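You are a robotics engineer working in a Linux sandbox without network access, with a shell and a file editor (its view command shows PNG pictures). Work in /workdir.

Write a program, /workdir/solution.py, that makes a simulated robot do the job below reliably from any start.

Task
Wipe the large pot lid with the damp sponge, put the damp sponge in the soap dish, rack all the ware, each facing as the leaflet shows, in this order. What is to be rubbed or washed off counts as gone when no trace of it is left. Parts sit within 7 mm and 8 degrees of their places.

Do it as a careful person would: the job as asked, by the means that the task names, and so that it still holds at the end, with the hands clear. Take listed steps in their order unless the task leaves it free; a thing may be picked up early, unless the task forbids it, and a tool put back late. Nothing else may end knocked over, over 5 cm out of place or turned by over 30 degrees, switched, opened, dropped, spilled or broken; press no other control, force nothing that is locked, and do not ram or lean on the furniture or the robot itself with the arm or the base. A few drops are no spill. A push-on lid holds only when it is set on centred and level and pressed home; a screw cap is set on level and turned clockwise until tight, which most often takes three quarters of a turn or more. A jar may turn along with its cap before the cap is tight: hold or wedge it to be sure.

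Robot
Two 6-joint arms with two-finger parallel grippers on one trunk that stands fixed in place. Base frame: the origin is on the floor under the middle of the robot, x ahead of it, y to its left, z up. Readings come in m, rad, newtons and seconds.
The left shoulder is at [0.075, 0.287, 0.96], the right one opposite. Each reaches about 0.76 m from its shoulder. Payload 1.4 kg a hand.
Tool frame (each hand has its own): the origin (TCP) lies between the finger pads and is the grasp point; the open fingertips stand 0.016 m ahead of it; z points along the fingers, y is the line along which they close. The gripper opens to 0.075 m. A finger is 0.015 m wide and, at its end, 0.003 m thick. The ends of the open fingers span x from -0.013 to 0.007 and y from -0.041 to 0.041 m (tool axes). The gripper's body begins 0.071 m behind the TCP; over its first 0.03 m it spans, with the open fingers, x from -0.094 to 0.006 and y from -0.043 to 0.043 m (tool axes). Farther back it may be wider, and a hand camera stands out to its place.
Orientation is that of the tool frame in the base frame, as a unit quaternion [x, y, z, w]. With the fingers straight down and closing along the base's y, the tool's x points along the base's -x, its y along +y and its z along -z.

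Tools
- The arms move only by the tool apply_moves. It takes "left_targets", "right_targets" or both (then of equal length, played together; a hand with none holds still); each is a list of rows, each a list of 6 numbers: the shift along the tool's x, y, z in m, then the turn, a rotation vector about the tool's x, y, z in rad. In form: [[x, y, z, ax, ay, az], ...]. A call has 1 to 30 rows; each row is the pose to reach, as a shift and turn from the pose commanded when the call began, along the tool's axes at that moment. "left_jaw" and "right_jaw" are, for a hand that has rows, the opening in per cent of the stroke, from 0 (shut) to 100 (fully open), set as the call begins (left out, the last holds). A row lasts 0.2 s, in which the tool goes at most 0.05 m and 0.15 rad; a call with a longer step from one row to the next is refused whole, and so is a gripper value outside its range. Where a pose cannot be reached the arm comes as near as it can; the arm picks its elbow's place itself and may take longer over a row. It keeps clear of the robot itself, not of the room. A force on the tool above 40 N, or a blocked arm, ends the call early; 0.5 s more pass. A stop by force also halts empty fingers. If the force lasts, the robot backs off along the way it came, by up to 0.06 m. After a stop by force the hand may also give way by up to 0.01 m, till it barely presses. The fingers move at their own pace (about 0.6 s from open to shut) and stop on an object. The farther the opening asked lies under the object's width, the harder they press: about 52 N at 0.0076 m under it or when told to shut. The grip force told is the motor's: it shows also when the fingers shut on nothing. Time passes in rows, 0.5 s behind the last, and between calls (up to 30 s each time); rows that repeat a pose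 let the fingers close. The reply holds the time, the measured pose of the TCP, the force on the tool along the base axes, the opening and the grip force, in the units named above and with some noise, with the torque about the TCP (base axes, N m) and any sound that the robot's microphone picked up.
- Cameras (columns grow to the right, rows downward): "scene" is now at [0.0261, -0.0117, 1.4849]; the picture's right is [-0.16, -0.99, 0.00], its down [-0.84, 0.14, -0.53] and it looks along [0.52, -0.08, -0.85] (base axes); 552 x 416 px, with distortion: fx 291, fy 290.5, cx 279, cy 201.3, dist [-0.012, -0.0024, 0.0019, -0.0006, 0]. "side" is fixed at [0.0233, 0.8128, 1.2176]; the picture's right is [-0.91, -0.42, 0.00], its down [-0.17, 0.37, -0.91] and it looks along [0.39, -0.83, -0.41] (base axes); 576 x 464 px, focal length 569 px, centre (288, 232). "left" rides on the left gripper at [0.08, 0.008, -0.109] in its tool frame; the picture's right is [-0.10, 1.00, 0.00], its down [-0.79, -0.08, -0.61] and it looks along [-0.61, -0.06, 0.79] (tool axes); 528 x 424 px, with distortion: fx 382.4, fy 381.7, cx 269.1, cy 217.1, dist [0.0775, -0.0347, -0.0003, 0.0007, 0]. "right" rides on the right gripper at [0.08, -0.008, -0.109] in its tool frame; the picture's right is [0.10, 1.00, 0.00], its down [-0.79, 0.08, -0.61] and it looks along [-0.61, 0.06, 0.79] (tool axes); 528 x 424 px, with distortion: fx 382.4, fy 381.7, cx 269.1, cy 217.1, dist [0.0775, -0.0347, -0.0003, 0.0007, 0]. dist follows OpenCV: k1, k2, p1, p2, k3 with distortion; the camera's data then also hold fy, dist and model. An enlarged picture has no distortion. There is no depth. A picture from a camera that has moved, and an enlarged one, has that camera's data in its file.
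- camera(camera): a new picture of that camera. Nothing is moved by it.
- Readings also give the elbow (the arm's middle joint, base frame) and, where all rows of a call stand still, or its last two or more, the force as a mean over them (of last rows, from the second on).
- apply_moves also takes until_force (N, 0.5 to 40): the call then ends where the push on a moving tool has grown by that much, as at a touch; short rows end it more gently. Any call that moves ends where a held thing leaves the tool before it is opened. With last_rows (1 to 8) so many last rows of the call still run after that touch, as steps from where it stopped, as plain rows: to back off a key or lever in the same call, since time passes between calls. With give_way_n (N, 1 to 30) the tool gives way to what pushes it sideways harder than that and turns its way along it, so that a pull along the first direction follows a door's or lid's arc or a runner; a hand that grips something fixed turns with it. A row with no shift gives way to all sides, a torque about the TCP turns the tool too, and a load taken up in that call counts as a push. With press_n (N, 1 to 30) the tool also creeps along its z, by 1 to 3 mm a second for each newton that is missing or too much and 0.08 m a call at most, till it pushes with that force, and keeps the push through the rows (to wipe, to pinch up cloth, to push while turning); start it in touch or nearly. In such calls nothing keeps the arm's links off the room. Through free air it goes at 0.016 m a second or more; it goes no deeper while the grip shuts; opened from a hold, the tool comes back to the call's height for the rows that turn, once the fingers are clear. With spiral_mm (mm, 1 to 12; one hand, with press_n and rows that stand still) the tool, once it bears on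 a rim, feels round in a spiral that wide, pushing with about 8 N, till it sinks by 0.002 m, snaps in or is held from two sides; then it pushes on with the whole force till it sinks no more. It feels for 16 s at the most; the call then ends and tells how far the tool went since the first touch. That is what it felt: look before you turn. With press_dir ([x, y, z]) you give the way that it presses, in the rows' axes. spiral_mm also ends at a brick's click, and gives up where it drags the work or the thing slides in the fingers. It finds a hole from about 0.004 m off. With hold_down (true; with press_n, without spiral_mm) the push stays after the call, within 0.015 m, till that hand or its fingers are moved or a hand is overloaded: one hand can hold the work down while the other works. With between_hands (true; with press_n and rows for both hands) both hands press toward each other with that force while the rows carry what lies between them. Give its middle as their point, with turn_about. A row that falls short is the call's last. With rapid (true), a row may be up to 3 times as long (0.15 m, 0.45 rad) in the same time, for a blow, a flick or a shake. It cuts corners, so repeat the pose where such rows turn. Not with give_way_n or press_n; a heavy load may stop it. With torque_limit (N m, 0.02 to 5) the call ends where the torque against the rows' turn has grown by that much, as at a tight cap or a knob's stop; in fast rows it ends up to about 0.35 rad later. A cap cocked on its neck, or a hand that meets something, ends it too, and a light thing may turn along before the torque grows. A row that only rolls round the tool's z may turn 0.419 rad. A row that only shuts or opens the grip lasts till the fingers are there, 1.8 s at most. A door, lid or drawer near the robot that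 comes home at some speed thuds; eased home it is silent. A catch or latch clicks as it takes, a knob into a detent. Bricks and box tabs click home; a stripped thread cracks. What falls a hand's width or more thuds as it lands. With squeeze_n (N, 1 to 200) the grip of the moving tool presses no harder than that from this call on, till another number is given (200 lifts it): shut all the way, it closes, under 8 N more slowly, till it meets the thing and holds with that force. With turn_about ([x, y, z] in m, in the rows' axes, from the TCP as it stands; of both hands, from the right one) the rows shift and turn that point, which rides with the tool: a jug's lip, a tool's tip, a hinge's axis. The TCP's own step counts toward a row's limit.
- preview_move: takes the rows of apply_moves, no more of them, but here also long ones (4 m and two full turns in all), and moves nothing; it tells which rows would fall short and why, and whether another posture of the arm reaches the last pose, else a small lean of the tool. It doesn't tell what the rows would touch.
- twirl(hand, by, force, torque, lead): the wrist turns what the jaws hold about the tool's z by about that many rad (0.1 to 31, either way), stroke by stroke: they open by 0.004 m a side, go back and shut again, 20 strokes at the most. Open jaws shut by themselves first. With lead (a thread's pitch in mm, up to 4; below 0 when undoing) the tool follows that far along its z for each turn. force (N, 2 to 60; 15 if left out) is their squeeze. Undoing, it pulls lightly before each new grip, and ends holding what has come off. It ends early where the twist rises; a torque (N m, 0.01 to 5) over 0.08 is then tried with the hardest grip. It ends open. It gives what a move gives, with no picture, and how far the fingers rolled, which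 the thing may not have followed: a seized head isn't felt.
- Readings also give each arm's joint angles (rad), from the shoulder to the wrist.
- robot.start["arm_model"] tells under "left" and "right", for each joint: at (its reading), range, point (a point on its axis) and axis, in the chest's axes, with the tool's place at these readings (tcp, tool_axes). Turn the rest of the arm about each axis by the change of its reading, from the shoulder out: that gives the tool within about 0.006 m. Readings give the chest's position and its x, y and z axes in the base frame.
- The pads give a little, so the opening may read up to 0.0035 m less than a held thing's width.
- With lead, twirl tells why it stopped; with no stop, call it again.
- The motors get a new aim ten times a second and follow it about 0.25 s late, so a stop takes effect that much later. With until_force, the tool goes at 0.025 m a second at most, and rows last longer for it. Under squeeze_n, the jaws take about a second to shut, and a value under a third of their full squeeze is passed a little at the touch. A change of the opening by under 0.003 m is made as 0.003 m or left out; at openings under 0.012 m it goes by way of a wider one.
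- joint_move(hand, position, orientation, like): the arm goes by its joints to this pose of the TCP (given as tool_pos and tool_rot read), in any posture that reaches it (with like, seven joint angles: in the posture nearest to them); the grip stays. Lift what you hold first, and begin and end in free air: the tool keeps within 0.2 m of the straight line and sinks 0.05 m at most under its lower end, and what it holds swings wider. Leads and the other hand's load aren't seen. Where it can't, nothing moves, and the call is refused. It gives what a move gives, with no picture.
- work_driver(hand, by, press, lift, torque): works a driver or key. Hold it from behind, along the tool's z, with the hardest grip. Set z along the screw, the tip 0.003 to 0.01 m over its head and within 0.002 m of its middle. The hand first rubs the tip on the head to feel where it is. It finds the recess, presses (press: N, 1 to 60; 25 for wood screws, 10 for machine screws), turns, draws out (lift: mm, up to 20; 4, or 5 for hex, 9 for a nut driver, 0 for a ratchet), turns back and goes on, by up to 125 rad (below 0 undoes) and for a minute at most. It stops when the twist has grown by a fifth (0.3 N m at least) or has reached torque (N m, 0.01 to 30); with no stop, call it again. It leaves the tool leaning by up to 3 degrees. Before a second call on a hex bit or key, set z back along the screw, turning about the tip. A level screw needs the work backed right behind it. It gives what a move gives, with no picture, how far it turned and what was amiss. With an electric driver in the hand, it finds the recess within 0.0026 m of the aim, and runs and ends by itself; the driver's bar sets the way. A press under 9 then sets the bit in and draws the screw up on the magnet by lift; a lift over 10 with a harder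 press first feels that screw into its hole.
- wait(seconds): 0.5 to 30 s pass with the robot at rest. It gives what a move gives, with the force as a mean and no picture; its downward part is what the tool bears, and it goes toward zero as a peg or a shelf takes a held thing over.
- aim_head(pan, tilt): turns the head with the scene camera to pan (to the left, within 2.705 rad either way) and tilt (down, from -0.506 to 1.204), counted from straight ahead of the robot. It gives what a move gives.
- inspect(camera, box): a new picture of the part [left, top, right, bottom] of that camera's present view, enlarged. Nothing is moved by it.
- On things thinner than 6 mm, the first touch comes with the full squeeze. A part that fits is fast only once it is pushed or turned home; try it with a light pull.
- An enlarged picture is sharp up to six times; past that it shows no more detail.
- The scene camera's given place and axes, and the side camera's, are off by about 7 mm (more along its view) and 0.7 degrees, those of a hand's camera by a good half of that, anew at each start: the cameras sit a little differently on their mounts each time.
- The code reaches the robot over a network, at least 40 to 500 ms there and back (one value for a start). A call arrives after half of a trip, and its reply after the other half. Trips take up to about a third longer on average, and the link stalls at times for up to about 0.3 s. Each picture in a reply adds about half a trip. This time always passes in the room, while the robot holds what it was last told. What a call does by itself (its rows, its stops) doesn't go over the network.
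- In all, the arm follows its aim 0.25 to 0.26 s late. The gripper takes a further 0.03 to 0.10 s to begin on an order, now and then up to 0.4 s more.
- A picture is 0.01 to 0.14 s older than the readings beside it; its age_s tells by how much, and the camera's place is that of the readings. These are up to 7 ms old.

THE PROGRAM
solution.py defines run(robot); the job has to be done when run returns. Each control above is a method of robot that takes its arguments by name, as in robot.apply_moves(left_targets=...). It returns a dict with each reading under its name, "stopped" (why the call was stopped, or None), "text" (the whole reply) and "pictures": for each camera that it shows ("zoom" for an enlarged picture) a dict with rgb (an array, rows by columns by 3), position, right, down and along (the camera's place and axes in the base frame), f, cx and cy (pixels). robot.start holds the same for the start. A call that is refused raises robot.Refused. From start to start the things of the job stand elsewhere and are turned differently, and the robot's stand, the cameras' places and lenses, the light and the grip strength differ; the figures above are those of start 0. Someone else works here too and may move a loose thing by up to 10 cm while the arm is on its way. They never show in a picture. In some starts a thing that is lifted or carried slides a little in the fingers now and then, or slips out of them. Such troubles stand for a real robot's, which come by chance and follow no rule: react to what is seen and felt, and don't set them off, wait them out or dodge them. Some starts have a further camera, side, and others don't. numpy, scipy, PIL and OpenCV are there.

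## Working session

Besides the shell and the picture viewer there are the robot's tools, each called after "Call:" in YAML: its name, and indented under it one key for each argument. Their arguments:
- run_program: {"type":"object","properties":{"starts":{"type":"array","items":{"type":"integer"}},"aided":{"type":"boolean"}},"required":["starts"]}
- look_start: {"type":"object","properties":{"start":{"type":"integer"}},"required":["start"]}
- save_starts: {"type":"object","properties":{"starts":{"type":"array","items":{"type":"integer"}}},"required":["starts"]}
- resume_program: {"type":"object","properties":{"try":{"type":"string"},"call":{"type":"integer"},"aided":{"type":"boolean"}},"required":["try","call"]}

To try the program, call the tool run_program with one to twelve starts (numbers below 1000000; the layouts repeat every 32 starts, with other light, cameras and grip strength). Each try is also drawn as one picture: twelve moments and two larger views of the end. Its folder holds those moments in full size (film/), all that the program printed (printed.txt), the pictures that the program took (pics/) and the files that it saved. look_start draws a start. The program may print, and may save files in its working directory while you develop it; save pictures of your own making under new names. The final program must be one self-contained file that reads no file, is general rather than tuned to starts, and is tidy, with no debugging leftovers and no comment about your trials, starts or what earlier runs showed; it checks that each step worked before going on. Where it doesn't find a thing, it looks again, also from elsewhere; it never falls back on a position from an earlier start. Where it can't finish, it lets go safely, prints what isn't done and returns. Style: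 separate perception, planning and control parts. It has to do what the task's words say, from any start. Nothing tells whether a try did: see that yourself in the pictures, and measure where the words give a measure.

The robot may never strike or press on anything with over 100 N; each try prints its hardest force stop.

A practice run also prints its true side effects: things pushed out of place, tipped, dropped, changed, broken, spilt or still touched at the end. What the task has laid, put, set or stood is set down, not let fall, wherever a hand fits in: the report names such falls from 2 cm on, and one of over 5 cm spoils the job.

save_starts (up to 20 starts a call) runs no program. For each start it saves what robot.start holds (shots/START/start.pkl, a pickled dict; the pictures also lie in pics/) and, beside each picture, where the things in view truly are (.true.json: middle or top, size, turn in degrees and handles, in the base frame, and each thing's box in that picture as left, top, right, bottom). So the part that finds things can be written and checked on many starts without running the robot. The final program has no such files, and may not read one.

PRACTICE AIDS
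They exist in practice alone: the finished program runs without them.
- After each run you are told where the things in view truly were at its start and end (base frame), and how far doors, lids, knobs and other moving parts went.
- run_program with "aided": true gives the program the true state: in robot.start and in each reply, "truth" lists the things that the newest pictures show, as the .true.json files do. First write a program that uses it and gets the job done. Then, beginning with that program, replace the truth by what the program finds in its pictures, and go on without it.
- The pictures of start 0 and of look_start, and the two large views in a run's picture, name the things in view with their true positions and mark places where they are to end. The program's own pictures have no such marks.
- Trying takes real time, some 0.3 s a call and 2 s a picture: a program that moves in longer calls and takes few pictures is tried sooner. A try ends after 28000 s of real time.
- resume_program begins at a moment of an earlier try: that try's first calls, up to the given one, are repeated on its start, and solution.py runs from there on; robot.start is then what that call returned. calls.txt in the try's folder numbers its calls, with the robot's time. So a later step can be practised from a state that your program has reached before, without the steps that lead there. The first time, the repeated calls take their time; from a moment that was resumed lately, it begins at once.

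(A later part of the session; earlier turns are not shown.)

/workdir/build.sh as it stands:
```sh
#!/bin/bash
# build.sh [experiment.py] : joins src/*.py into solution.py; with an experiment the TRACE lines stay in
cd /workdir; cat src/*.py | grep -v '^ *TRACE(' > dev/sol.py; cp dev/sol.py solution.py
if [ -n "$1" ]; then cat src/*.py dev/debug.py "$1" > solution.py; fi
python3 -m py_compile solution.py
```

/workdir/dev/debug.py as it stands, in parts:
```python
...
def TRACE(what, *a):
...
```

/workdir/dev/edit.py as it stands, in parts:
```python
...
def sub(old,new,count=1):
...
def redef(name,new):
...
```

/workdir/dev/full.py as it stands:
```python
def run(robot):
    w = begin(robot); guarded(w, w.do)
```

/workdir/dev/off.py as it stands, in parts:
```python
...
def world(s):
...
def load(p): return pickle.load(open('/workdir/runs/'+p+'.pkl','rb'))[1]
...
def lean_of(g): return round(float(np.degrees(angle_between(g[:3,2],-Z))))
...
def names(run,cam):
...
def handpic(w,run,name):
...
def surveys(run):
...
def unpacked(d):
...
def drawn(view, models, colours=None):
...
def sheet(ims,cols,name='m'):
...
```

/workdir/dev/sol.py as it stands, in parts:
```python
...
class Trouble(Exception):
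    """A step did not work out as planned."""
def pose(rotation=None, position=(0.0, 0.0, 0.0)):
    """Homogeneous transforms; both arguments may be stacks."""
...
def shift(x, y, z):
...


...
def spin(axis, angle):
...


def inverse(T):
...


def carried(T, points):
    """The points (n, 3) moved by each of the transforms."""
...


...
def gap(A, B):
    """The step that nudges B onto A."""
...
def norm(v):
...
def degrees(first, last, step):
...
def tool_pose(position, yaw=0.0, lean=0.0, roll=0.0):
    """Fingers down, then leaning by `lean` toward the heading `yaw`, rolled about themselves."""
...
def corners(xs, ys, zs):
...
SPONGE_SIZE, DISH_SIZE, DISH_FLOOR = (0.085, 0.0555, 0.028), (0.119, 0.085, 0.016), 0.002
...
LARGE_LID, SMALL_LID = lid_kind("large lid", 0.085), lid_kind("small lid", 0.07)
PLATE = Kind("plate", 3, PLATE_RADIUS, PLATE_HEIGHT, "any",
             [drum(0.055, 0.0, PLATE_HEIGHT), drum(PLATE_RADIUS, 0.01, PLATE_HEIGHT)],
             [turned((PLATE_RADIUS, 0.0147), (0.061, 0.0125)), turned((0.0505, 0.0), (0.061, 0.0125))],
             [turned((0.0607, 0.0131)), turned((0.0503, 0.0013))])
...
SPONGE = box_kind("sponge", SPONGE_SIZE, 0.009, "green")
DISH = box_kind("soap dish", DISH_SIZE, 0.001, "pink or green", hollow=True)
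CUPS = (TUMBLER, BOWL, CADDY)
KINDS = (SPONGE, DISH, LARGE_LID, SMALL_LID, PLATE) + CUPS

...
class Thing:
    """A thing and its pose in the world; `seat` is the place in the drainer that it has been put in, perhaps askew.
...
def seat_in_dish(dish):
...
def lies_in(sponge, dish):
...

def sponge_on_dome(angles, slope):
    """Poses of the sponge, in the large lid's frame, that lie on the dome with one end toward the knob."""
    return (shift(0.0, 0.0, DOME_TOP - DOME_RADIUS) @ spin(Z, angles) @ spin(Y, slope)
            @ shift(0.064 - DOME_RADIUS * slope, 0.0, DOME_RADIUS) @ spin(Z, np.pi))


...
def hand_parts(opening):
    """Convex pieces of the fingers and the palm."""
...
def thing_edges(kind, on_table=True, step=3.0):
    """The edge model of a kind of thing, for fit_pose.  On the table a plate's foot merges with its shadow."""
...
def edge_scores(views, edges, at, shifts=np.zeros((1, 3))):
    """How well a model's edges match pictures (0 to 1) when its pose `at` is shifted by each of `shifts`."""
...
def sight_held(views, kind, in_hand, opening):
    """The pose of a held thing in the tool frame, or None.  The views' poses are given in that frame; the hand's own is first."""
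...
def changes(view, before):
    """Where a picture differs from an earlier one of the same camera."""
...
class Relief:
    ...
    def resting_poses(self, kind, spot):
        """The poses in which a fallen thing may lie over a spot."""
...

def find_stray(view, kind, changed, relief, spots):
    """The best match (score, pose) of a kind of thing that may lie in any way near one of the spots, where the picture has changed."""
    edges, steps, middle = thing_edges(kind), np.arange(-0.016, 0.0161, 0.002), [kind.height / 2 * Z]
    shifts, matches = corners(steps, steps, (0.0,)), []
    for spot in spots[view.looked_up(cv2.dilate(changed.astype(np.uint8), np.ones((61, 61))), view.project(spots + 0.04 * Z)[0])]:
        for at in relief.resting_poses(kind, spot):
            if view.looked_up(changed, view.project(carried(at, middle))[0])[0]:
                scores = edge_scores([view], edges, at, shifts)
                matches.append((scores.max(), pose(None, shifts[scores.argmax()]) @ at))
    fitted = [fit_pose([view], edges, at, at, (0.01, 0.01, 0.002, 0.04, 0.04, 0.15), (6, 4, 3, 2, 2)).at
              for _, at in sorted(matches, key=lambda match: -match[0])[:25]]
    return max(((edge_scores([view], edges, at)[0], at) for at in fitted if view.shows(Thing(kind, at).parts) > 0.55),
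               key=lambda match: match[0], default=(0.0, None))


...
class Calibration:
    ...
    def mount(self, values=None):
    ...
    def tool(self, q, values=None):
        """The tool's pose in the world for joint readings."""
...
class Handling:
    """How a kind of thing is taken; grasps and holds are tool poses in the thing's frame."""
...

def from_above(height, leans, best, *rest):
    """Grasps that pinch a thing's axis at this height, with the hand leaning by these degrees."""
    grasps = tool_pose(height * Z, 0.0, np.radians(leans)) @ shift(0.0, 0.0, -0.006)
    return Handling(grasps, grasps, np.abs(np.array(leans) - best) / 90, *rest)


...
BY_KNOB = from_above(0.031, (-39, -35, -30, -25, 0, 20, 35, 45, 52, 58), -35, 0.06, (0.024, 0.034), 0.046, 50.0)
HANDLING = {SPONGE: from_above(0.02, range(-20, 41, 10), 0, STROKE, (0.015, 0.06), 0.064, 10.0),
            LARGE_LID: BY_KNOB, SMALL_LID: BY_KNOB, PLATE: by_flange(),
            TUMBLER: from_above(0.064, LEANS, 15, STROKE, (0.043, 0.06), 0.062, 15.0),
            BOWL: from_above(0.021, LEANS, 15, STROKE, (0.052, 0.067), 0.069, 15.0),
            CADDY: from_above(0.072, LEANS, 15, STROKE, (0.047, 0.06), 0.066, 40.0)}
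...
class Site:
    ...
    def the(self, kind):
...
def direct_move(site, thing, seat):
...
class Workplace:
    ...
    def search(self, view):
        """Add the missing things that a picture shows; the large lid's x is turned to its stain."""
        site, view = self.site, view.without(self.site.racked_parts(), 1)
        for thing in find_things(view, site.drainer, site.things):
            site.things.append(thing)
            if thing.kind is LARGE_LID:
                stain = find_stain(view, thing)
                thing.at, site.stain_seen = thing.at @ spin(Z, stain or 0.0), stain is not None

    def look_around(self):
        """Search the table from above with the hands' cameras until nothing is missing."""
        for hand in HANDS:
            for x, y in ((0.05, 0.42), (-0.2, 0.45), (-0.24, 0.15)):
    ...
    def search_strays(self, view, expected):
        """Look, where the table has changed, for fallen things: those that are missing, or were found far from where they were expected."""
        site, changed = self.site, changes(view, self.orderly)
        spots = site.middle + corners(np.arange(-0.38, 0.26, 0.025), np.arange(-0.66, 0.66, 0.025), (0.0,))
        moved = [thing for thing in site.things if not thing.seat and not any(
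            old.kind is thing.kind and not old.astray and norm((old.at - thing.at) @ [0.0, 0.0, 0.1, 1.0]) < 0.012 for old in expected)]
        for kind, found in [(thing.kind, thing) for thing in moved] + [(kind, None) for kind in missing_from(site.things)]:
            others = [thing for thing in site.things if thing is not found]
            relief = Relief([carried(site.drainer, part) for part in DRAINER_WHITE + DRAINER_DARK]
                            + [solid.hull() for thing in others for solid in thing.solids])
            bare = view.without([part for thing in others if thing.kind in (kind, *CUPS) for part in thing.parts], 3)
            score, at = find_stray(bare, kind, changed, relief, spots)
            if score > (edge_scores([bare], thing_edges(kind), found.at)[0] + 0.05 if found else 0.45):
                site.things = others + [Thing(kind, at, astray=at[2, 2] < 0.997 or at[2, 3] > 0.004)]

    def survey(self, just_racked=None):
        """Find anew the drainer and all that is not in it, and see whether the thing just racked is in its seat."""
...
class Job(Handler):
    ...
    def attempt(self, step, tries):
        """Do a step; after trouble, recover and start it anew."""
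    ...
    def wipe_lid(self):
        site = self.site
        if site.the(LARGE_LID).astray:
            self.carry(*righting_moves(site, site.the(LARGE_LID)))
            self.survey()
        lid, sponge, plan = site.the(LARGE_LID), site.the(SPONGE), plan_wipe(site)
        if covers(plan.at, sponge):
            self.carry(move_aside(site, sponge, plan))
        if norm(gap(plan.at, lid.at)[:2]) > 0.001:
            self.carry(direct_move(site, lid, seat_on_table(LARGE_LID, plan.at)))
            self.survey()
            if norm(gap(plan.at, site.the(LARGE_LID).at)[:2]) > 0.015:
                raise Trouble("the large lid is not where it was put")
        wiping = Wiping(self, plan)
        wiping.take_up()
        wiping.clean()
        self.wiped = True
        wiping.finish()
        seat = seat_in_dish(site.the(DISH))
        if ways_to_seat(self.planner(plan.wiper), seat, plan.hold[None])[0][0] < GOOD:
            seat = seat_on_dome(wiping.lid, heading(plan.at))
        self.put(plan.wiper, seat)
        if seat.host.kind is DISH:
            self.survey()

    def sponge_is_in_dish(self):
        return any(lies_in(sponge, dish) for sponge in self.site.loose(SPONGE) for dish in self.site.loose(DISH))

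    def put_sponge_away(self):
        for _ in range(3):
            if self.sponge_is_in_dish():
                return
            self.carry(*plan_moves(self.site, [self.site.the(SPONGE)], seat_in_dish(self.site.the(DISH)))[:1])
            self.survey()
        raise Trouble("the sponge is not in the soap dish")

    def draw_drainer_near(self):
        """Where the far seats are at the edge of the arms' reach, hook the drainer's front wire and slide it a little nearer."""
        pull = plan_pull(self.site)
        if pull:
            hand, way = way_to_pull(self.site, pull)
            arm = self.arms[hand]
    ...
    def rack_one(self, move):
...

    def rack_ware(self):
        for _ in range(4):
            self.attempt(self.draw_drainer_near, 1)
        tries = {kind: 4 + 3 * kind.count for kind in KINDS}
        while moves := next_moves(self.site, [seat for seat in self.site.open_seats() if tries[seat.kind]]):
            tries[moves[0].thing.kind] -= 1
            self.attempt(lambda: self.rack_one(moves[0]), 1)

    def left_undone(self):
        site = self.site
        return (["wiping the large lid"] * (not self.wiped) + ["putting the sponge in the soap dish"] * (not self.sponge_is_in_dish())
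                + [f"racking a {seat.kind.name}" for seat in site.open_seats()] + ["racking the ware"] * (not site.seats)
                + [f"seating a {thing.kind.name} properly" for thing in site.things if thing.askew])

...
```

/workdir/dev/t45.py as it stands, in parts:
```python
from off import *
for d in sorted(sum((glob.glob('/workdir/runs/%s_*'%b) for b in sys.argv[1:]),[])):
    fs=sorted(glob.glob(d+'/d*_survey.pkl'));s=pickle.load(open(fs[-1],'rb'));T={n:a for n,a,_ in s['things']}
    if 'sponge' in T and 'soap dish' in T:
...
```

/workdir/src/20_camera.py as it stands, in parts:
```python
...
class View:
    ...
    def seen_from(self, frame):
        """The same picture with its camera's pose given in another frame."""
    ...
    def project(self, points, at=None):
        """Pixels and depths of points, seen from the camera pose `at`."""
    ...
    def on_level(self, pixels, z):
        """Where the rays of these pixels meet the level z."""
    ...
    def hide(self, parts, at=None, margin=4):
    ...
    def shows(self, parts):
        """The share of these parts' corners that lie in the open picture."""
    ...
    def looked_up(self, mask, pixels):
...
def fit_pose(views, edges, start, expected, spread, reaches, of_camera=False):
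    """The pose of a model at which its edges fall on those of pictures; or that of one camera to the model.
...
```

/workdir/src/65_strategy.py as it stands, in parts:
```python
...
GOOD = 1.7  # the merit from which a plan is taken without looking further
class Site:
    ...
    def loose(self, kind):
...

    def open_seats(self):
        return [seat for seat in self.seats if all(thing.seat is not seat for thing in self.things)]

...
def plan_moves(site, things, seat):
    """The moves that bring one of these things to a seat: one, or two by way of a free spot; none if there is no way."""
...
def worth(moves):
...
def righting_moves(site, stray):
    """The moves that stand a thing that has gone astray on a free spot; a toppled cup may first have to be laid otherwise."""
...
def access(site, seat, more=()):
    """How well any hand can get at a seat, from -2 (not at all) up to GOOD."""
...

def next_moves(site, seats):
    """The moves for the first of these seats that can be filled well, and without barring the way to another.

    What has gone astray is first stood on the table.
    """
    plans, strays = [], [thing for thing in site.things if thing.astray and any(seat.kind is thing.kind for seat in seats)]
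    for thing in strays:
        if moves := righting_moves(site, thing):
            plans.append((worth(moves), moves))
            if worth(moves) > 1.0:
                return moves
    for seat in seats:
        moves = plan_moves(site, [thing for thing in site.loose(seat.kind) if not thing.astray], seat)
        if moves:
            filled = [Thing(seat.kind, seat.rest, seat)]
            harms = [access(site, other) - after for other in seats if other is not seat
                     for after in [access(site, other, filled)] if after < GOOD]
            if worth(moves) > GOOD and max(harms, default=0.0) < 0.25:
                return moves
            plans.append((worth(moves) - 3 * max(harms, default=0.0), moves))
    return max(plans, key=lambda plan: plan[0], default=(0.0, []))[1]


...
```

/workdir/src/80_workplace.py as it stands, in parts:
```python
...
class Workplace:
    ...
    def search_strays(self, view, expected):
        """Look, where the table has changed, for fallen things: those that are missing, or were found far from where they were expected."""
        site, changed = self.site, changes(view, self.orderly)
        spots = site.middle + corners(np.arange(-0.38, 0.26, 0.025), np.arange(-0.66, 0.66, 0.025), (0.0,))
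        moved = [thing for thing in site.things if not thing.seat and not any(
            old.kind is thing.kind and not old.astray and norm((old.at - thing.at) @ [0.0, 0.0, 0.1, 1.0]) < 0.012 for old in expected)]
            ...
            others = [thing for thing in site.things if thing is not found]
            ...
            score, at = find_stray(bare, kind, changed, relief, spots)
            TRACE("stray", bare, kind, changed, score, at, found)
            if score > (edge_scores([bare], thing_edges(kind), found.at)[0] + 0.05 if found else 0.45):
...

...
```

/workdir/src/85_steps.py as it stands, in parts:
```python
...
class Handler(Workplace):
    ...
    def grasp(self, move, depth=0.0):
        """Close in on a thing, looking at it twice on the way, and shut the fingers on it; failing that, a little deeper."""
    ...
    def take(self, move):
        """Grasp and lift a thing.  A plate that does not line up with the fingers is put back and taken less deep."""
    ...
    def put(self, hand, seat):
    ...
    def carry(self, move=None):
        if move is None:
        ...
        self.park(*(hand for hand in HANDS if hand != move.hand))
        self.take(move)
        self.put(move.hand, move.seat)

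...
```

```bash
cd /workdir && grep -E "SPONGE_SIZE|DISH_SIZE" src/10_models.py | head -2; for s in 34 53 48 41 51; do echo == $s; grep -E "sponge|dish" runs/040_start$s/log.txt | grep -v END | sed -E 's/ w[0-9]+ p[0-9]+//' | cut -c1-135 | tail -$([ $s = 34 ] && echo 11 || echo 6); done
```

```text
SPONGE_SIZE, DISH_SIZE, DISH_FLOOR = (0.085, 0.0555, 0.028), (0.119, 0.085, 0.016), 0.002
SPONGE = box_kind("sponge", SPONGE_SIZE, 0.009, "green")
== 34
   fit ying sponge 0.79 [  2.3   0.2   1.6 -22.7  -9.6   4.5] d003
  shut sponge open 36.0 F [-1.  -0.2  3. ] miss [ 0.6 -1.   0.5 -0.9  3.4  1.8] [] t 165 c72
  lifted sponge open 33.1 F [ 0.5  0.5 -0.6] miss [-1.6  0.3  1.3  0.2  6.2  3.8] [] t 168 c74
  hover sponge open 33.1 F [-1.6  0.9  0.8] miss [-1.3 -0.5  0.9  0.4  5.2 -2.5] [] t 171 c75
  in sponge open 33.1 F [-0.8  0.4  3.3] miss [ 0.7  0.1  3.9  2.  -3.6  4.1] ['3.9'] t 179 c83
  out sponge open 64.1 F [ 0.5 -0.3 -0.5] miss [1.1 0.7 1.  6.3 0.5 4.3] [] t 182 c85
   at sponge [420.8  49.    0. ] -90
  STRAY sponge 0.52 plain 0.82 [416.4   3.9  14.8] [-21.1  24.4  94.6] t 372 c228
  STRAY soap dish 0.79 plain 0.82 [397.6  18.3  27.9] [ 9.2  2.  99.6] t 372 c228
   at sponge [420.4  35.7   0. ] -88
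   at soap dish [413.1  22.9  -0. ] -88
== 53
  shut sponge open 36.1 F [0.  0.1 3.1] miss [ 1.  -1.4 -0.6 -6.3 -2.8 -5.6] [] t 139 c61
  lifted sponge open 33.3 F [ 0.1  0.1 -0.6] miss [-3.1 -0.4 -1.5 -3.6  6.5 -5.5] [] t 142 c63
  hover sponge open 33.3 F [-1.6  1.6  0. ] miss [-1.3  1.2 -0.9  3.   4.9  3.3] [] t 146 c64
  in sponge open 33.3 F [0.2 1.3 3.1] miss [ 0.8 -0.3  2.1 -4.3 -2.6  2.8] ['2.2'] t 149 c68
  out sponge open 64.5 F [-0.5 -0.5 -0.5] miss [-1.5  0.6 -2.2  5.7  6.8  5.5] [] t 152 c70
   at sponge [447.9  29.3   0. ] -90
== 48
  shut sponge open 36.7 F [-0.2 -0.6  2. ] miss [0.2 1.  0.3 5.5 2.  1.3] [] t 142 c68
  lifted sponge open 32.2 F [ 0.7 -0.6 -1.5] miss [-1.1  2.6 -0.3  8.1  8.2  2. ] [] t 146 c70
  hover sponge open 32.2 F [-2.   2.1 -0.4] miss [-1.7  1.8  1.9  3.7  5.3  0.2] [] t 149 c71
  in sponge open 32.2 F [-0.9 -0.2  0.6] miss [-2.1  0.3  4.2  3.1  3.1 -0.6] ['4.7'] t 156 c79
  out sponge open 64.4 F [ 0.7 -0.7  0. ] miss [-3.1 -0.2  1.2  2.6  4.3  4.5] [] t 159 c81
   at sponge [454.7 -56.    0. ] -91
== 41
  lifted sponge open 37.4 F [ 0.7 -0.6  0. ] miss [ -1.7  -3.4  -0.3 -11.7   8.9  -1.2] [] t 202 c113
  hover sponge open 37.4 F [ 0.5  1.2 -1. ] miss [-0.5 -1.   0.8 -1.8  4.1  1.9] [] t 205 c114
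   fit ying soap dish 0.93 [ 1.8 -0.6 -4.   0.9 -0.1 13.2] d008
  in sponge open 37.4 F [-0.9 -0.7  3.4] miss [-0.1  0.5  2.3 -2.6  1.2  4.4] ['2.4'] t 210 c119
  out sponge open 64.6 F [ 0.2 -0.3  0.3] miss [-0.4 -0.5 -1.6 -3.   0.8  4.4] [] t 214 c121
   at sponge [334.2 -40.6   0. ] -92
== 51
  shut sponge open 36.4 F [0.1 0.5 2. ] miss [-0.2 -0.4  0.3  1.4 -0.5 -0.8] [] t 154 c68
  lifted sponge open 33.4 F [-0.3  0.1 -0.3] miss [-2.   1.1 -0.6  5.   3.4 -3.7] [] t 157 c70
  hover sponge open 33.4 F [-1.1  2.1  0.9] miss [-0.8  1.8 -0.5  3.1 -1.3 -0.3] [] t 160 c71
  in sponge open 33.4 F [1.  0.8 2.7] miss [ 1.4 -2.3  4.  -0.8 -3.7 -0.4] ['4.8'] t 169 c79
  out sponge open 64.4 F [ 0.4 -0.5 -1.6] miss [-0.3 -0.4  0.3 -1.6 -3.3 -7.5] [] t 172 c81
   at sponge [306.4 -16.7   0. ] 82
```

```bash
cd /workdir/dev && export OMP_NUM_THREADS=1 && cat > t46.py <<'P'
from off import *
ims=[]
for d in sorted(sum((glob.glob('/workdir/runs/%s_*'%b) for b in sys.argv[1:]),[])):
    for f in sorted(glob.glob(d+'/d*_survey.pkl')):
        s=pickle.load(open(f,'rb'));T={n:a for n,a,_ in s['things']}
        if 'sponge' in T and 'soap dish' in T and norm(T['sponge'][:2,3]-T['soap dish'][:2,3])<0.03:
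            v=unpacked(s['view']);u=v.project(T['soap dish'][:3,3])[0].astype(int)
            if v.width<1000: continue
            im=cv2.resize(np.pad(v.rgb,((80,80),(80,80),(0,0)))[u[1]:u[1]+150,u[0]:u[0]+160,::-1],None,fx=2,fy=2,interpolation=cv2.INTER_CUBIC);cv2.putText(im,d[-11:],(3,14),0,.5,(0,0,255));ims.append(im);break
sheet(ims[:15],5)
P
python3 t46.py 039 040
```

```text
(no output)
```

View /workdir/pics/m.png

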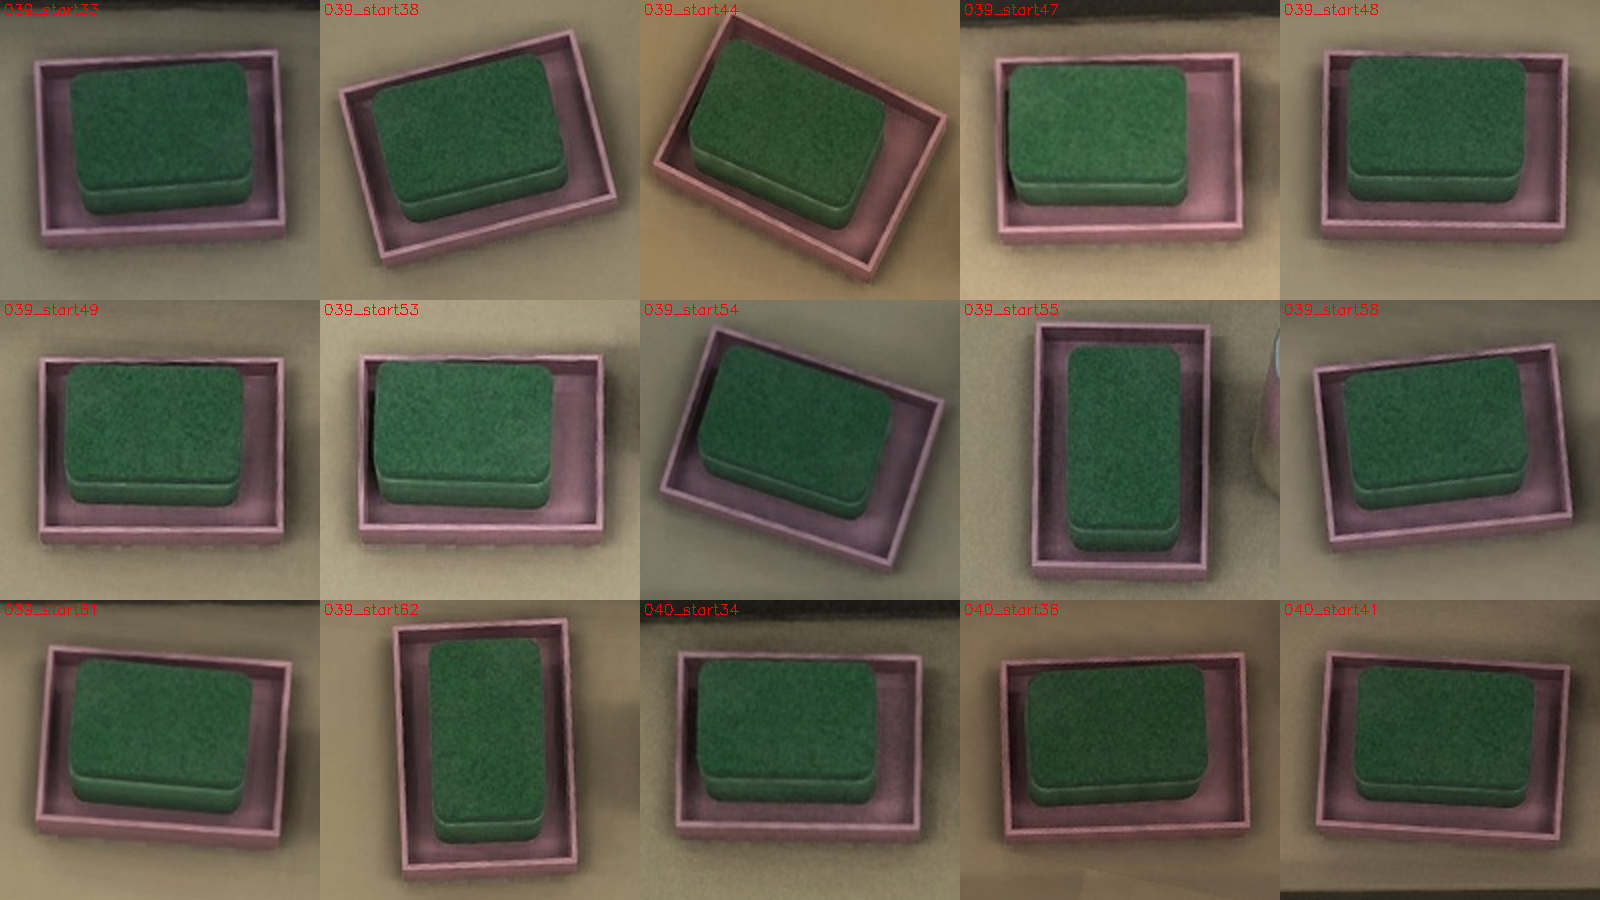

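```bash
cd /workdir/dev && export OMP_NUM_THREADS=1 && grep -E "MOVE.*sponge" ../runs/040_start{53,48,51,41}/log.txt | cut -c1-150; cat > t47.py <<'P'
from off import *
ims=[]
for run,hand in (('040_start53','left'),('040_start48','left'),('040_start51','left')):
    d='/workdir/runs/'+run;cs=sorted(glob.glob(d+'/c*.pkl'),key=lambda f:int(os.path.basename(f)[1:-4]));w=pickle.load(open(cs[0],'rb'))[1]
    hand=[l for l in open(d+'/log.txt') if l.startswith('MOVE')][0].split()[1]
    g=surveys(run);k2=int(g[1][0].split('_')[0])
    n=[n for k,n in names(run,hand) if k<k2][-1];v=handpic(w,run,n);c=w.arms[hand].calibration;T=c.tool(v.q)
    v.hide(hand_parts(0.033),c.mount(),4)
    ih=inverse(HANDLING[SPONGE].holds[2]);seen=sight_held([v.seen_from(T)],SPONGE,ih,0.033)
    print(run,hand,T[:3,0],seen is not None and gap(seen,ih)*1000)
    ims.append(drawn(v,[(thing_edges(SPONGE),T@ih),(thing_edges(DISH),w.site.the(DISH).at)]+([(thing_edges(SPONGE),T@seen)] if seen is not None else []),[(0,0,255),(255,255,0),(0,255,255)]))
sheet(ims,3)
P
python3 t47.py
```

```text
../runs/040_start53/log.txt:MOVE left sponge [472.4 171.4   0. ] to [443.   20.7   2. ] merit 1.55 lean 20 t 120 c48 w96 p14
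../runs/040_start48/log.txt:MOVE left sponge [419.4 107.9   0. ] to [450.  -61.4   2. ] merit 1.55 lean 20 t 124 c56 w103 p14
../runs/040_start51/log.txt:MOVE left sponge [328.7 126.1   0. ] to [301.3 -16.8   2. ] merit 1.72 lean 10 t 134 c57 w105 p12
../runs/040_start41/log.txt:MOVE right sponge [364.4 113.8   0. ] to [329.7 -40.4   2. ] merit 1.63 lean 10 t 125 c56 w100 p13
../runs/040_start41/log.txt:MOVE right sponge [365.6  87.1   0. ] to [329.7 -40.4   2. ] merit 1.72 lean 10 t 162 c93 w158 p22
040_start53 left [ 0.12  0.63 -0.77] False
040_start48 left [ 0.01  0.94 -0.34] [  7.18   0.     4.28  -2.93 259.15   1.08]
040_start51 left [-1.   -0.02  0.01] False
```

View /workdir/pics/m.png

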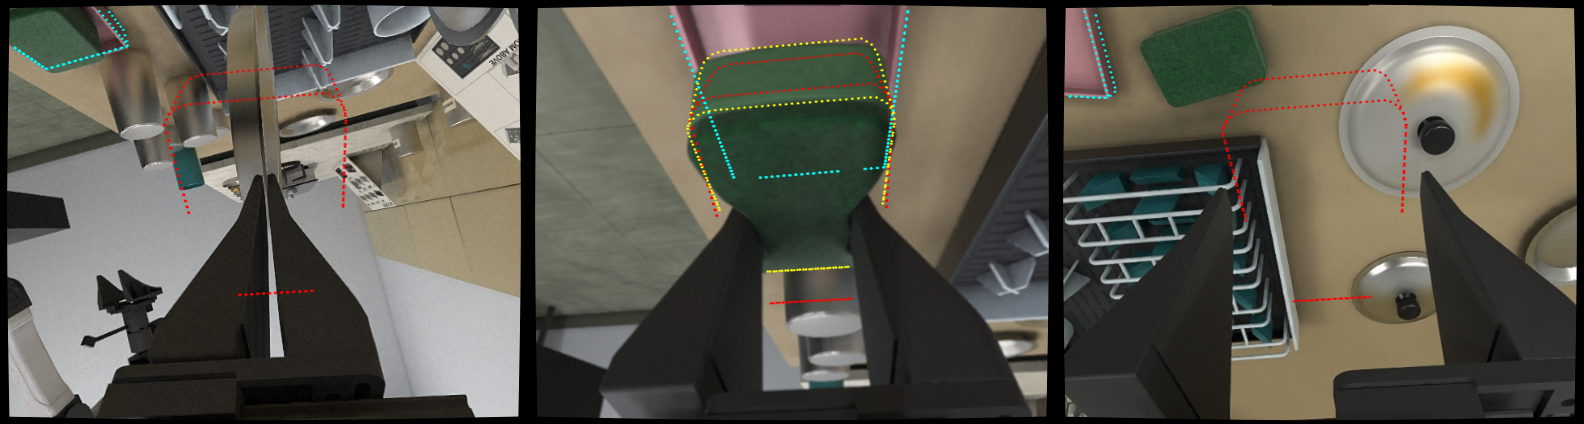

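```bash
cd /workdir && for r in 040_start34 040_start53 040_start48 040_start51 040_start41 039_start47 039_start53 039_start44 039_start33 039_start61; do echo == $r $(grep -m1 WIPE runs/$r/log.txt | cut -c1-60); grep -E "fit ying (sponge|soap)" runs/$r/log.txt | cut -c4-75 | tail -3; done
```

```text
== 040_start34
fit ying sponge 0.82 [ -0.9  -3.6  -1.7 -12.4  -7.2  -3.2] d002
fit ying sponge 0.79 [  2.3   0.2   1.6 -22.7  -9.6   4.5] d003
== 040_start53
fit ying sponge 0.83 [  1.7  -1.5  -3.3  -6.1 -20.    3.4] d002
fit ying sponge 0.78 [ 1.8 -0.2  3.6  0.4 -9.5 -2.4] d003
== 040_start48
fit ying sponge 0.88 [ 1.5 -4.7 -5.  -9.4 -5.8  0.1] d002
fit ying sponge 0.82 [ 1.   0.9  2.9 -9.2 -8.9 -0.2] d003
== 040_start51
fit ying sponge 0.86 [ -0.8  -3.2  -0.  -15.3  -7.1  -3.3] d002
fit ying sponge 0.82 [ -0.5   1.5  -0.6 -26.6  -8.9  -0.3] d003
== 040_start41
fit ying sponge 0.83 [-1.5  4.3 -1.3  7.4 -3.9 -1.9] d006
fit ying sponge 0.84 [-0.2 -1.7  1.6 24.  -4.6 -4.8] d007
fit ying soap dish 0.93 [ 1.8 -0.6 -4.   0.9 -0.1 13.2] d008
== 039_start47 WIPE right 2.10 [384.1 269.5 0. ] -105 lean 30 t 173 c59 w
fit ying sponge 0.74 [ -1.6   1.3   2.8 -17.8 -12.8  -0.8] d009
fit ying sponge 0.94 [-2.7 -5.9 -1.6 -0.4 -8.  10.7] d022
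fit ying sponge 0.93 [  1.3   0.1   0.2   3.1 -13.5  -2.5] d023
== 039_start53 WIPE right 2.01 [421.6 250.3 0. ] -105 lean 30 t 121 c48 w
fit ying sponge 0.80 [ -0.7  -1.4   1.3  20.2 -17.4  -3.5] d012
fit ying sponge 0.86 [-7.1 -2.1  7.  -0.  -9.4 16.1] d026
fit ying sponge 0.88 [  0.8   1.4   2.5   5.6 -17.5  -2.1] d027
== 039_start44 WIPE right 2.62 [390.4 296.2 0. ] -105 lean 30 t 118 c55 w
fit ying sponge 0.78 [ -0.5  -0.9   1.2  19.5 -16.8  -6.1] d010
fit ying sponge 0.94 [  4.7  -9.6  -2.5   3.4   6.2 -13.1] d025
fit ying sponge 0.94 [-0.1 -0.5  1.5  6.8 12.5  0.8] d026
== 039_start33 WIPE right 1.92 [411.9 256.1 0. ] -105 lean 30 t 114 c49 w
fit ying sponge 0.81 [-1.6 -0.4  2.2 20.  -0.3  3.4] d034
fit ying sponge 0.74 [ -1.4   2.5   0.1   4.3  -9.3 -13.6] d046
fit ying sponge 0.69 [ 0.7  2.1  1.4 -2.5 -7.6 -7.5] d047
== 039_start61 WIPE right 2.40 [420.8 286.1 0. ] -105 lean 30 t 123 c57 w
fit ying sponge 0.60 [-1.9 -1.7  0.3 25.6 -7.5  0.4] d010
fit ying sponge 0.72 [ 3.7 -1.3  1.4  8.9 -5.8  9.8] d025
fit ying sponge 0.64 [ 0.2 -3.1  1.4 15.8 -5.6  5.9] d026
```

```bash
cd /workdir && python3 - <<'P'
import json,glob
f=sorted(glob.glob('shots/0/pics/*scene.true.json'))[0]
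d=json.load(open(f))
d=d if isinstance(d,list) else d.get('things',d)
for t in d:
    s=json.dumps(t)
    if 'sponge' in s or 'dish"' in s or 'soap' in s or 'place' in s or 'bowl' in s: print(s[:260])
P
```

```text
Traceback (most recent call last):
  File "<stdin>", line 2, in <module>
IndexError: list index out of range
```

View /workdir/start0/pics/000_scene.png

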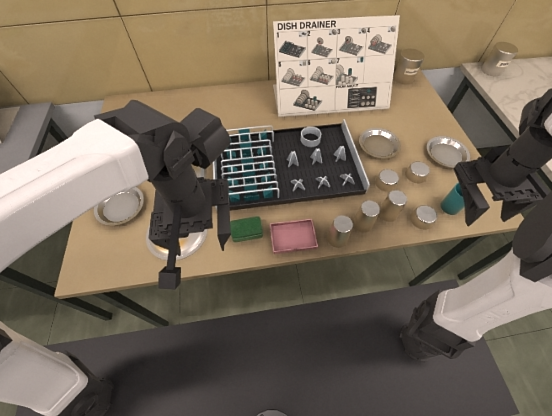

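```bash
cd /workdir/dev && export OMP_NUM_THREADS=1 && grep -c "NOT SEATED" ../runs/039_*/log.txt | tr '\n' ' ' | sed 's#../runs/##g; s#/log.txt##g'; python3 - <<'P'
from edit import *
# sponge: shallow grasps
sub('''    """Grasps that pinch a thing's axis at this height, with the hand leaning by these degrees."""
    grasps = tool_pose(height * Z, 0.0, np.radians(leans)) @ shift(0.0, 0.0, -0.006)
    return Handling(grasps, grasps, np.abs(np.array(leans) - best) / 90, *rest)''',
'''    """Grasps that pinch a thing's axis at these heights, the lower the better, with the hand leaning by these degrees."""
    heights, leans = (grid.ravel() for grid in np.meshgrid(heights, leans, indexing="ij"))
    grasps = tool_pose(np.outer(heights, Z), 0.0, np.radians(leans)) @ shift(0.0, 0.0, -0.006)
    return Handling(grasps, grasps, np.abs(leans - best) / 90 + 150 * (heights - heights.min()), *rest)''')
sub("def from_above(height, leans","def from_above(heights, leans")
sub("SPONGE: from_above(0.02, range(-20, 41, 10)","SPONGE: from_above((0.02, 0.0295), range(-20, 41, 10)")
sub('''                thing.at, site.stain_seen = thing.at @ spin(Z, stain or 0.0), stain is not None
''','''                thing.at, site.stain_seen = thing.at @ spin(Z, stain or 0.0), stain is not None
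        if site.sponge_is_in_dish():
            place = site.the(SPONGE).at[:3, 3]
            place[:] = view.on_level(view.project(place)[0], DISH_FLOOR)
''')
sub('''    def sponge_is_in_dish(self):
        return any(lies_in(sponge, dish) for sponge in self.site.loose(SPONGE) for dish in self.site.loose(DISH))

''','')
sub('''    def open_seats(self):''','''    def sponge_is_in_dish(self):
        return any(lies_in(sponge, dish) and not sponge.astray for sponge in self.loose(SPONGE) for dish in self.loose(DISH))

    def open_seats(self):''')
sub("(not self.sponge_is_in_dish())","(not site.sponge_is_in_dish())")
redef('put_sponge_away','''    def put_sponge_away(self):
        """Bring the sponge into the dish; there, set it nearer the middle if it is off."""
        site = self.site
        for _ in range(3):
            sponge, dish = site.the(SPONGE), site.the(DISH)
            moves = [] if is_centred(sponge, dish) else plan_moves(site, [sponge], seat_in_dish(dish))
            if not moves:
                break
            self.carry(moves[0])
            self.survey()
        if not site.sponge_is_in_dish():
            raise Trouble("the sponge is not in the soap dish")
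''')
sub('''def sponge_on_dome(angles''','''def is_centred(sponge, dish):
    relative = inverse(dish.at) @ sponge.at
    return norm(relative[:2, 3]) < 0.0055 and abs(relative[1, 0]) < 0.1 and not sponge.astray


def sponge_on_dome(angles''')
sub('''        self.take(move)
        self.put(move.hand, move.seat)''','''        seat, was = move.seat, copy(move.thing)
        self.take(move)
        if seat.host and seat.host.kind is DISH and lies_in(was, seat.host):
            as_the_hand_sees = pose(None, gap(move.thing.at, was.at)[:3])
            seat.at, seat.host.at = as_the_hand_sees @ seat.at, as_the_hand_sees @ seat.host.at
        self.put(move.hand, seat)''')
# strays
redef('find_stray','''def find_stray(view, before, kind, relief, spots):
    """The best match (score, pose) of a kind of thing that may lie in any way near one of the spots, and did not before."""
    edges, steps, middle = thing_edges(kind), np.arange(-0.016, 0.0161, 0.002), [kind.height / 2 * Z]
    shifts, matches, changed = corners(steps, steps, (0.0,)), [], changes(view, before)
    for spot in spots[view.looked_up(cv2.dilate(changed.astype(np.uint8), np.ones((61, 61))), view.project(spots + 0.04 * Z)[0])]:
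        for at in relief.resting_poses(kind, spot):
            if view.looked_up(changed, view.project(carried(at, middle))[0])[0]:
                scores = edge_scores([view], edges, at, shifts)
                matches.append((scores.max(), pose(None, shifts[scores.argmax()]) @ at))
    fitted = [fit_pose([view], edges, at, at, (0.01, 0.01, 0.002, 0.04, 0.04, 0.15), (6, 4, 3, 2, 2)).at
              for _, at in sorted(matches, key=lambda match: -match[0])[:25]]
    matches = [(edge_scores([view], edges, at)[0], at) for at in fitted if view.shows(Thing(kind, at).parts) > 0.55]
    return max(((score, at) for score, at in matches if score > edge_scores([before], edges, at)[0] + 0.2),
               key=lambda match: match[0], default=(0.0, None))
''')
sub('''        site, changed = self.site, changes(view, self.orderly)
        spots =''','''        site = self.site
        spots =''')
sub("find_stray(bare, kind, changed, relief, spots)","find_stray(bare, self.orderly, kind, relief, spots)")
sub('TRACE("stray", bare, kind, changed, score','TRACE("stray", bare, kind, None, score')
redef('next_moves','''def next_moves(site, things):
    """The moves that bring one of these things to the first seat that can be filled well, and without barring the way to another.

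    What has gone astray is first stood on the table.
    """
    plans, seats = [], [seat for seat in site.open_seats() if any(thing.kind is seat.kind for thing in things)]
    for thing in things:
        if moves := thing.astray and righting_moves(site, thing):
            plans.append((worth(moves), moves))
            if worth(moves) > 1.0:
                return moves
    for seat in seats:
        if moves := plan_moves(site, [thing for thing in things if thing.kind is seat.kind and not thing.astray], seat):
            filled = [Thing(seat.kind, seat.rest, seat)]
            harms = [access(site, other) - after for other in seats if other is not seat
                     for after in [access(site, other, filled)] if after < GOOD]
            if worth(moves) > GOOD and max(harms, default=0.0) < 0.25:
                return moves
            plans.append((worth(moves) - 3 * max(harms, default=0.0), moves))
    return max(plans, key=lambda plan: plan[0], default=(0.0, []))[1]
''')
redef('rack_ware','''    def rack_ware(self):
        for _ in range(4):
            self.attempt(self.draw_drainer_near, 1)
        tries = {(kind, astray): 6 if astray else 4 + 3 * kind.count for kind in WARE for astray in (False, True)}
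        while moves := next_moves(self.site, [thing for kind in WARE for thing in self.site.loose(kind) if tries[kind, thing.astray]]):
            tries[moves[0].thing.kind, moves[0].thing.astray] -= 1
            self.attempt(lambda: self.rack_one(moves[0]), 1)
            TRACE("checkpoint", moves[0])
''')
sub("KINDS = (SPONGE, DISH, LARGE_LID, SMALL_LID, PLATE) + CUPS","WARE = (LARGE_LID, SMALL_LID, PLATE) + CUPS\nKINDS = (SPONGE, DISH) + WARE")
P
grep -n "next_moves" dry.py; cd ..; ./build.sh; sed -n '/^def next_moves/,/^# ----- draw/p' src/65_strategy.py | tail -8
```

```text
039_start33:0 039_start38:0 039_start44:0 039_start47:0 039_start48:0 039_start49:0 039_start53:0 039_start54:0 039_start55:0 039_start58:0 039_start61:0 039_start62:0 33:            moves=next_moves(site,site.open_seats())
                     for after in [access(site, other, filled)] if after < GOOD]
            if worth(moves) > GOOD and max(harms, default=0.0) < 0.25:
                return moves
            plans.append((worth(moves) - 3 * max(harms, default=0.0), moves))
    return max(plans, key=lambda plan: plan[0], default=(0.0, []))[1]


# ----- drawing the drainer nearer
```

```bash
cd /workdir/dev && export OMP_NUM_THREADS=1 && sed -i 's/next_moves(site,site.open_seats())/next_moves(site,[t for k in WARE for t in site.loose(k)])/' dry.py && cat > t48.py <<'P'
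from off import *
for s in (0,3,7,12,16,21,23,30):
    w=world(s);t=w.site;sp,di=t.the(SPONGE),t.the(DISH);out=[]
    for off in ((0.008,0.005),(-0.01,-0.006),(0.1,0.03)):
        sp.at=di.at@shift(*off,DISH_FLOOR*(off[0]<.05))@spin(Z,0.05 if off[0]<.05 else 1.19);t0=time.time()
        m=plan_moves(t,[sp],seat_in_dish(di));out.append([(x.hand[0],round(float(x.merit),2),lean_of(x.grasp),round(float(x.grasp[2,3]),3)) for x in m]+['%.1fs'%(time.time()-t0)])
    print(s,out)
P
python3 t48.py
```

```text
0 [[('r', 0.24, 0, 0.035), '0.9s'], [('r', 0.24, 0, 0.035), '0.9s'], ['0.9s']]
3 [[('l', 0.02, 10, 0.035), '1.0s'], [('l', 0.47, 0, 0.035), ('l', 1.72, 10, 0.026), '1.0s'], ['0.9s']]
7 [[('r', 0.04, 0, 0.035), '0.9s'], [('l', 0.2, 0, 0.035), '0.9s'], ['0.9s']]
12 [[('l', 0.13, 0, 0.035), '1.5s'], [('l', 0.04, 0, 0.035), '1.5s'], [('l', 0.05, 20, 0.035), '1.1s']]
16 [[('r', 0.06, 0, 0.035), '0.6s'], [('r', 0.04, 0, 0.035), '0.6s'], ['0.6s']]
21 [[('l', 0.02, 10, 0.035), '0.8s'], [('l', 0.03, 10, 0.035), '0.8s'], ['0.8s']]
23 [[('l', 0.02, 10, 0.035), '1.2s'], [('l', -0.3, 20, 0.035), '1.1s'], [('r', -0.85, 20, 0.035), '1.3s']]
30 [[('l', 0.02, 10, 0.035), '1.2s'], [('r', 0.13, 0, 0.035), '1.2s'], ['1.2s']]
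```

```bash
cd /workdir/dev && export OMP_NUM_THREADS=1 && python3 - <<'P'
from edit import *
sub("(0.02, 0.0295)","(0.02, 0.03)")
redef('put_sponge_away','''    def put_sponge_away(self):
        """Bring the sponge into the dish; there, set it nearer the middle if it is off."""
        site = self.site
        for _ in range(3):
            sponge, seat = site.the(SPONGE), seat_in_dish(site.the(DISH))
            if not site.sponge_is_in_dish():
                self.carry(*plan_moves(site, [sponge], seat)[:1])
            elif move := not is_centred(sponge, seat.host) and direct_move(site, sponge, seat):
                self.carry(move)
            else:
                return
            self.survey()
        if not site.sponge_is_in_dish():
            raise Trouble("the sponge is not in the soap dish")
''')
P
cd ..; ./build.sh && cd dev && timeout 500 python3 dry.py all 0 7 2>&1 | cut -c1-250 | tail -8; cd ..; ./build.sh dev/full.py
```

```text
0 W2.7@37,21/-105/30 Llid>:l3.0 grip2.8 rest spon>:r1.6 (2s) Llid:l2.5 Slid:l2.2 plat:l2.2 tumb:r2.8 tumb:r2.8 tumb:r2.7 bowl:r2.7 bowl:r2.3 plat:r2.2 plat:r2.2 bowl:r2.0 cutl:r2.6 ok 87s
7 W2.6@38,29/-105/30 Llid>:l3.0 grip2.8 rest spon>:l1.6 (1s) Llid:l3.0 tumb:r2.7 tumb:r2.7 tumb:r2.8 bowl:r2.7 bowl:r2.3 bowl:r2.0 cutl:r2.6 Slid>:l1.9 Slid:l2.3 plat:l2.1 plat:r2.2 plat:r2.1 ok 24s
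```

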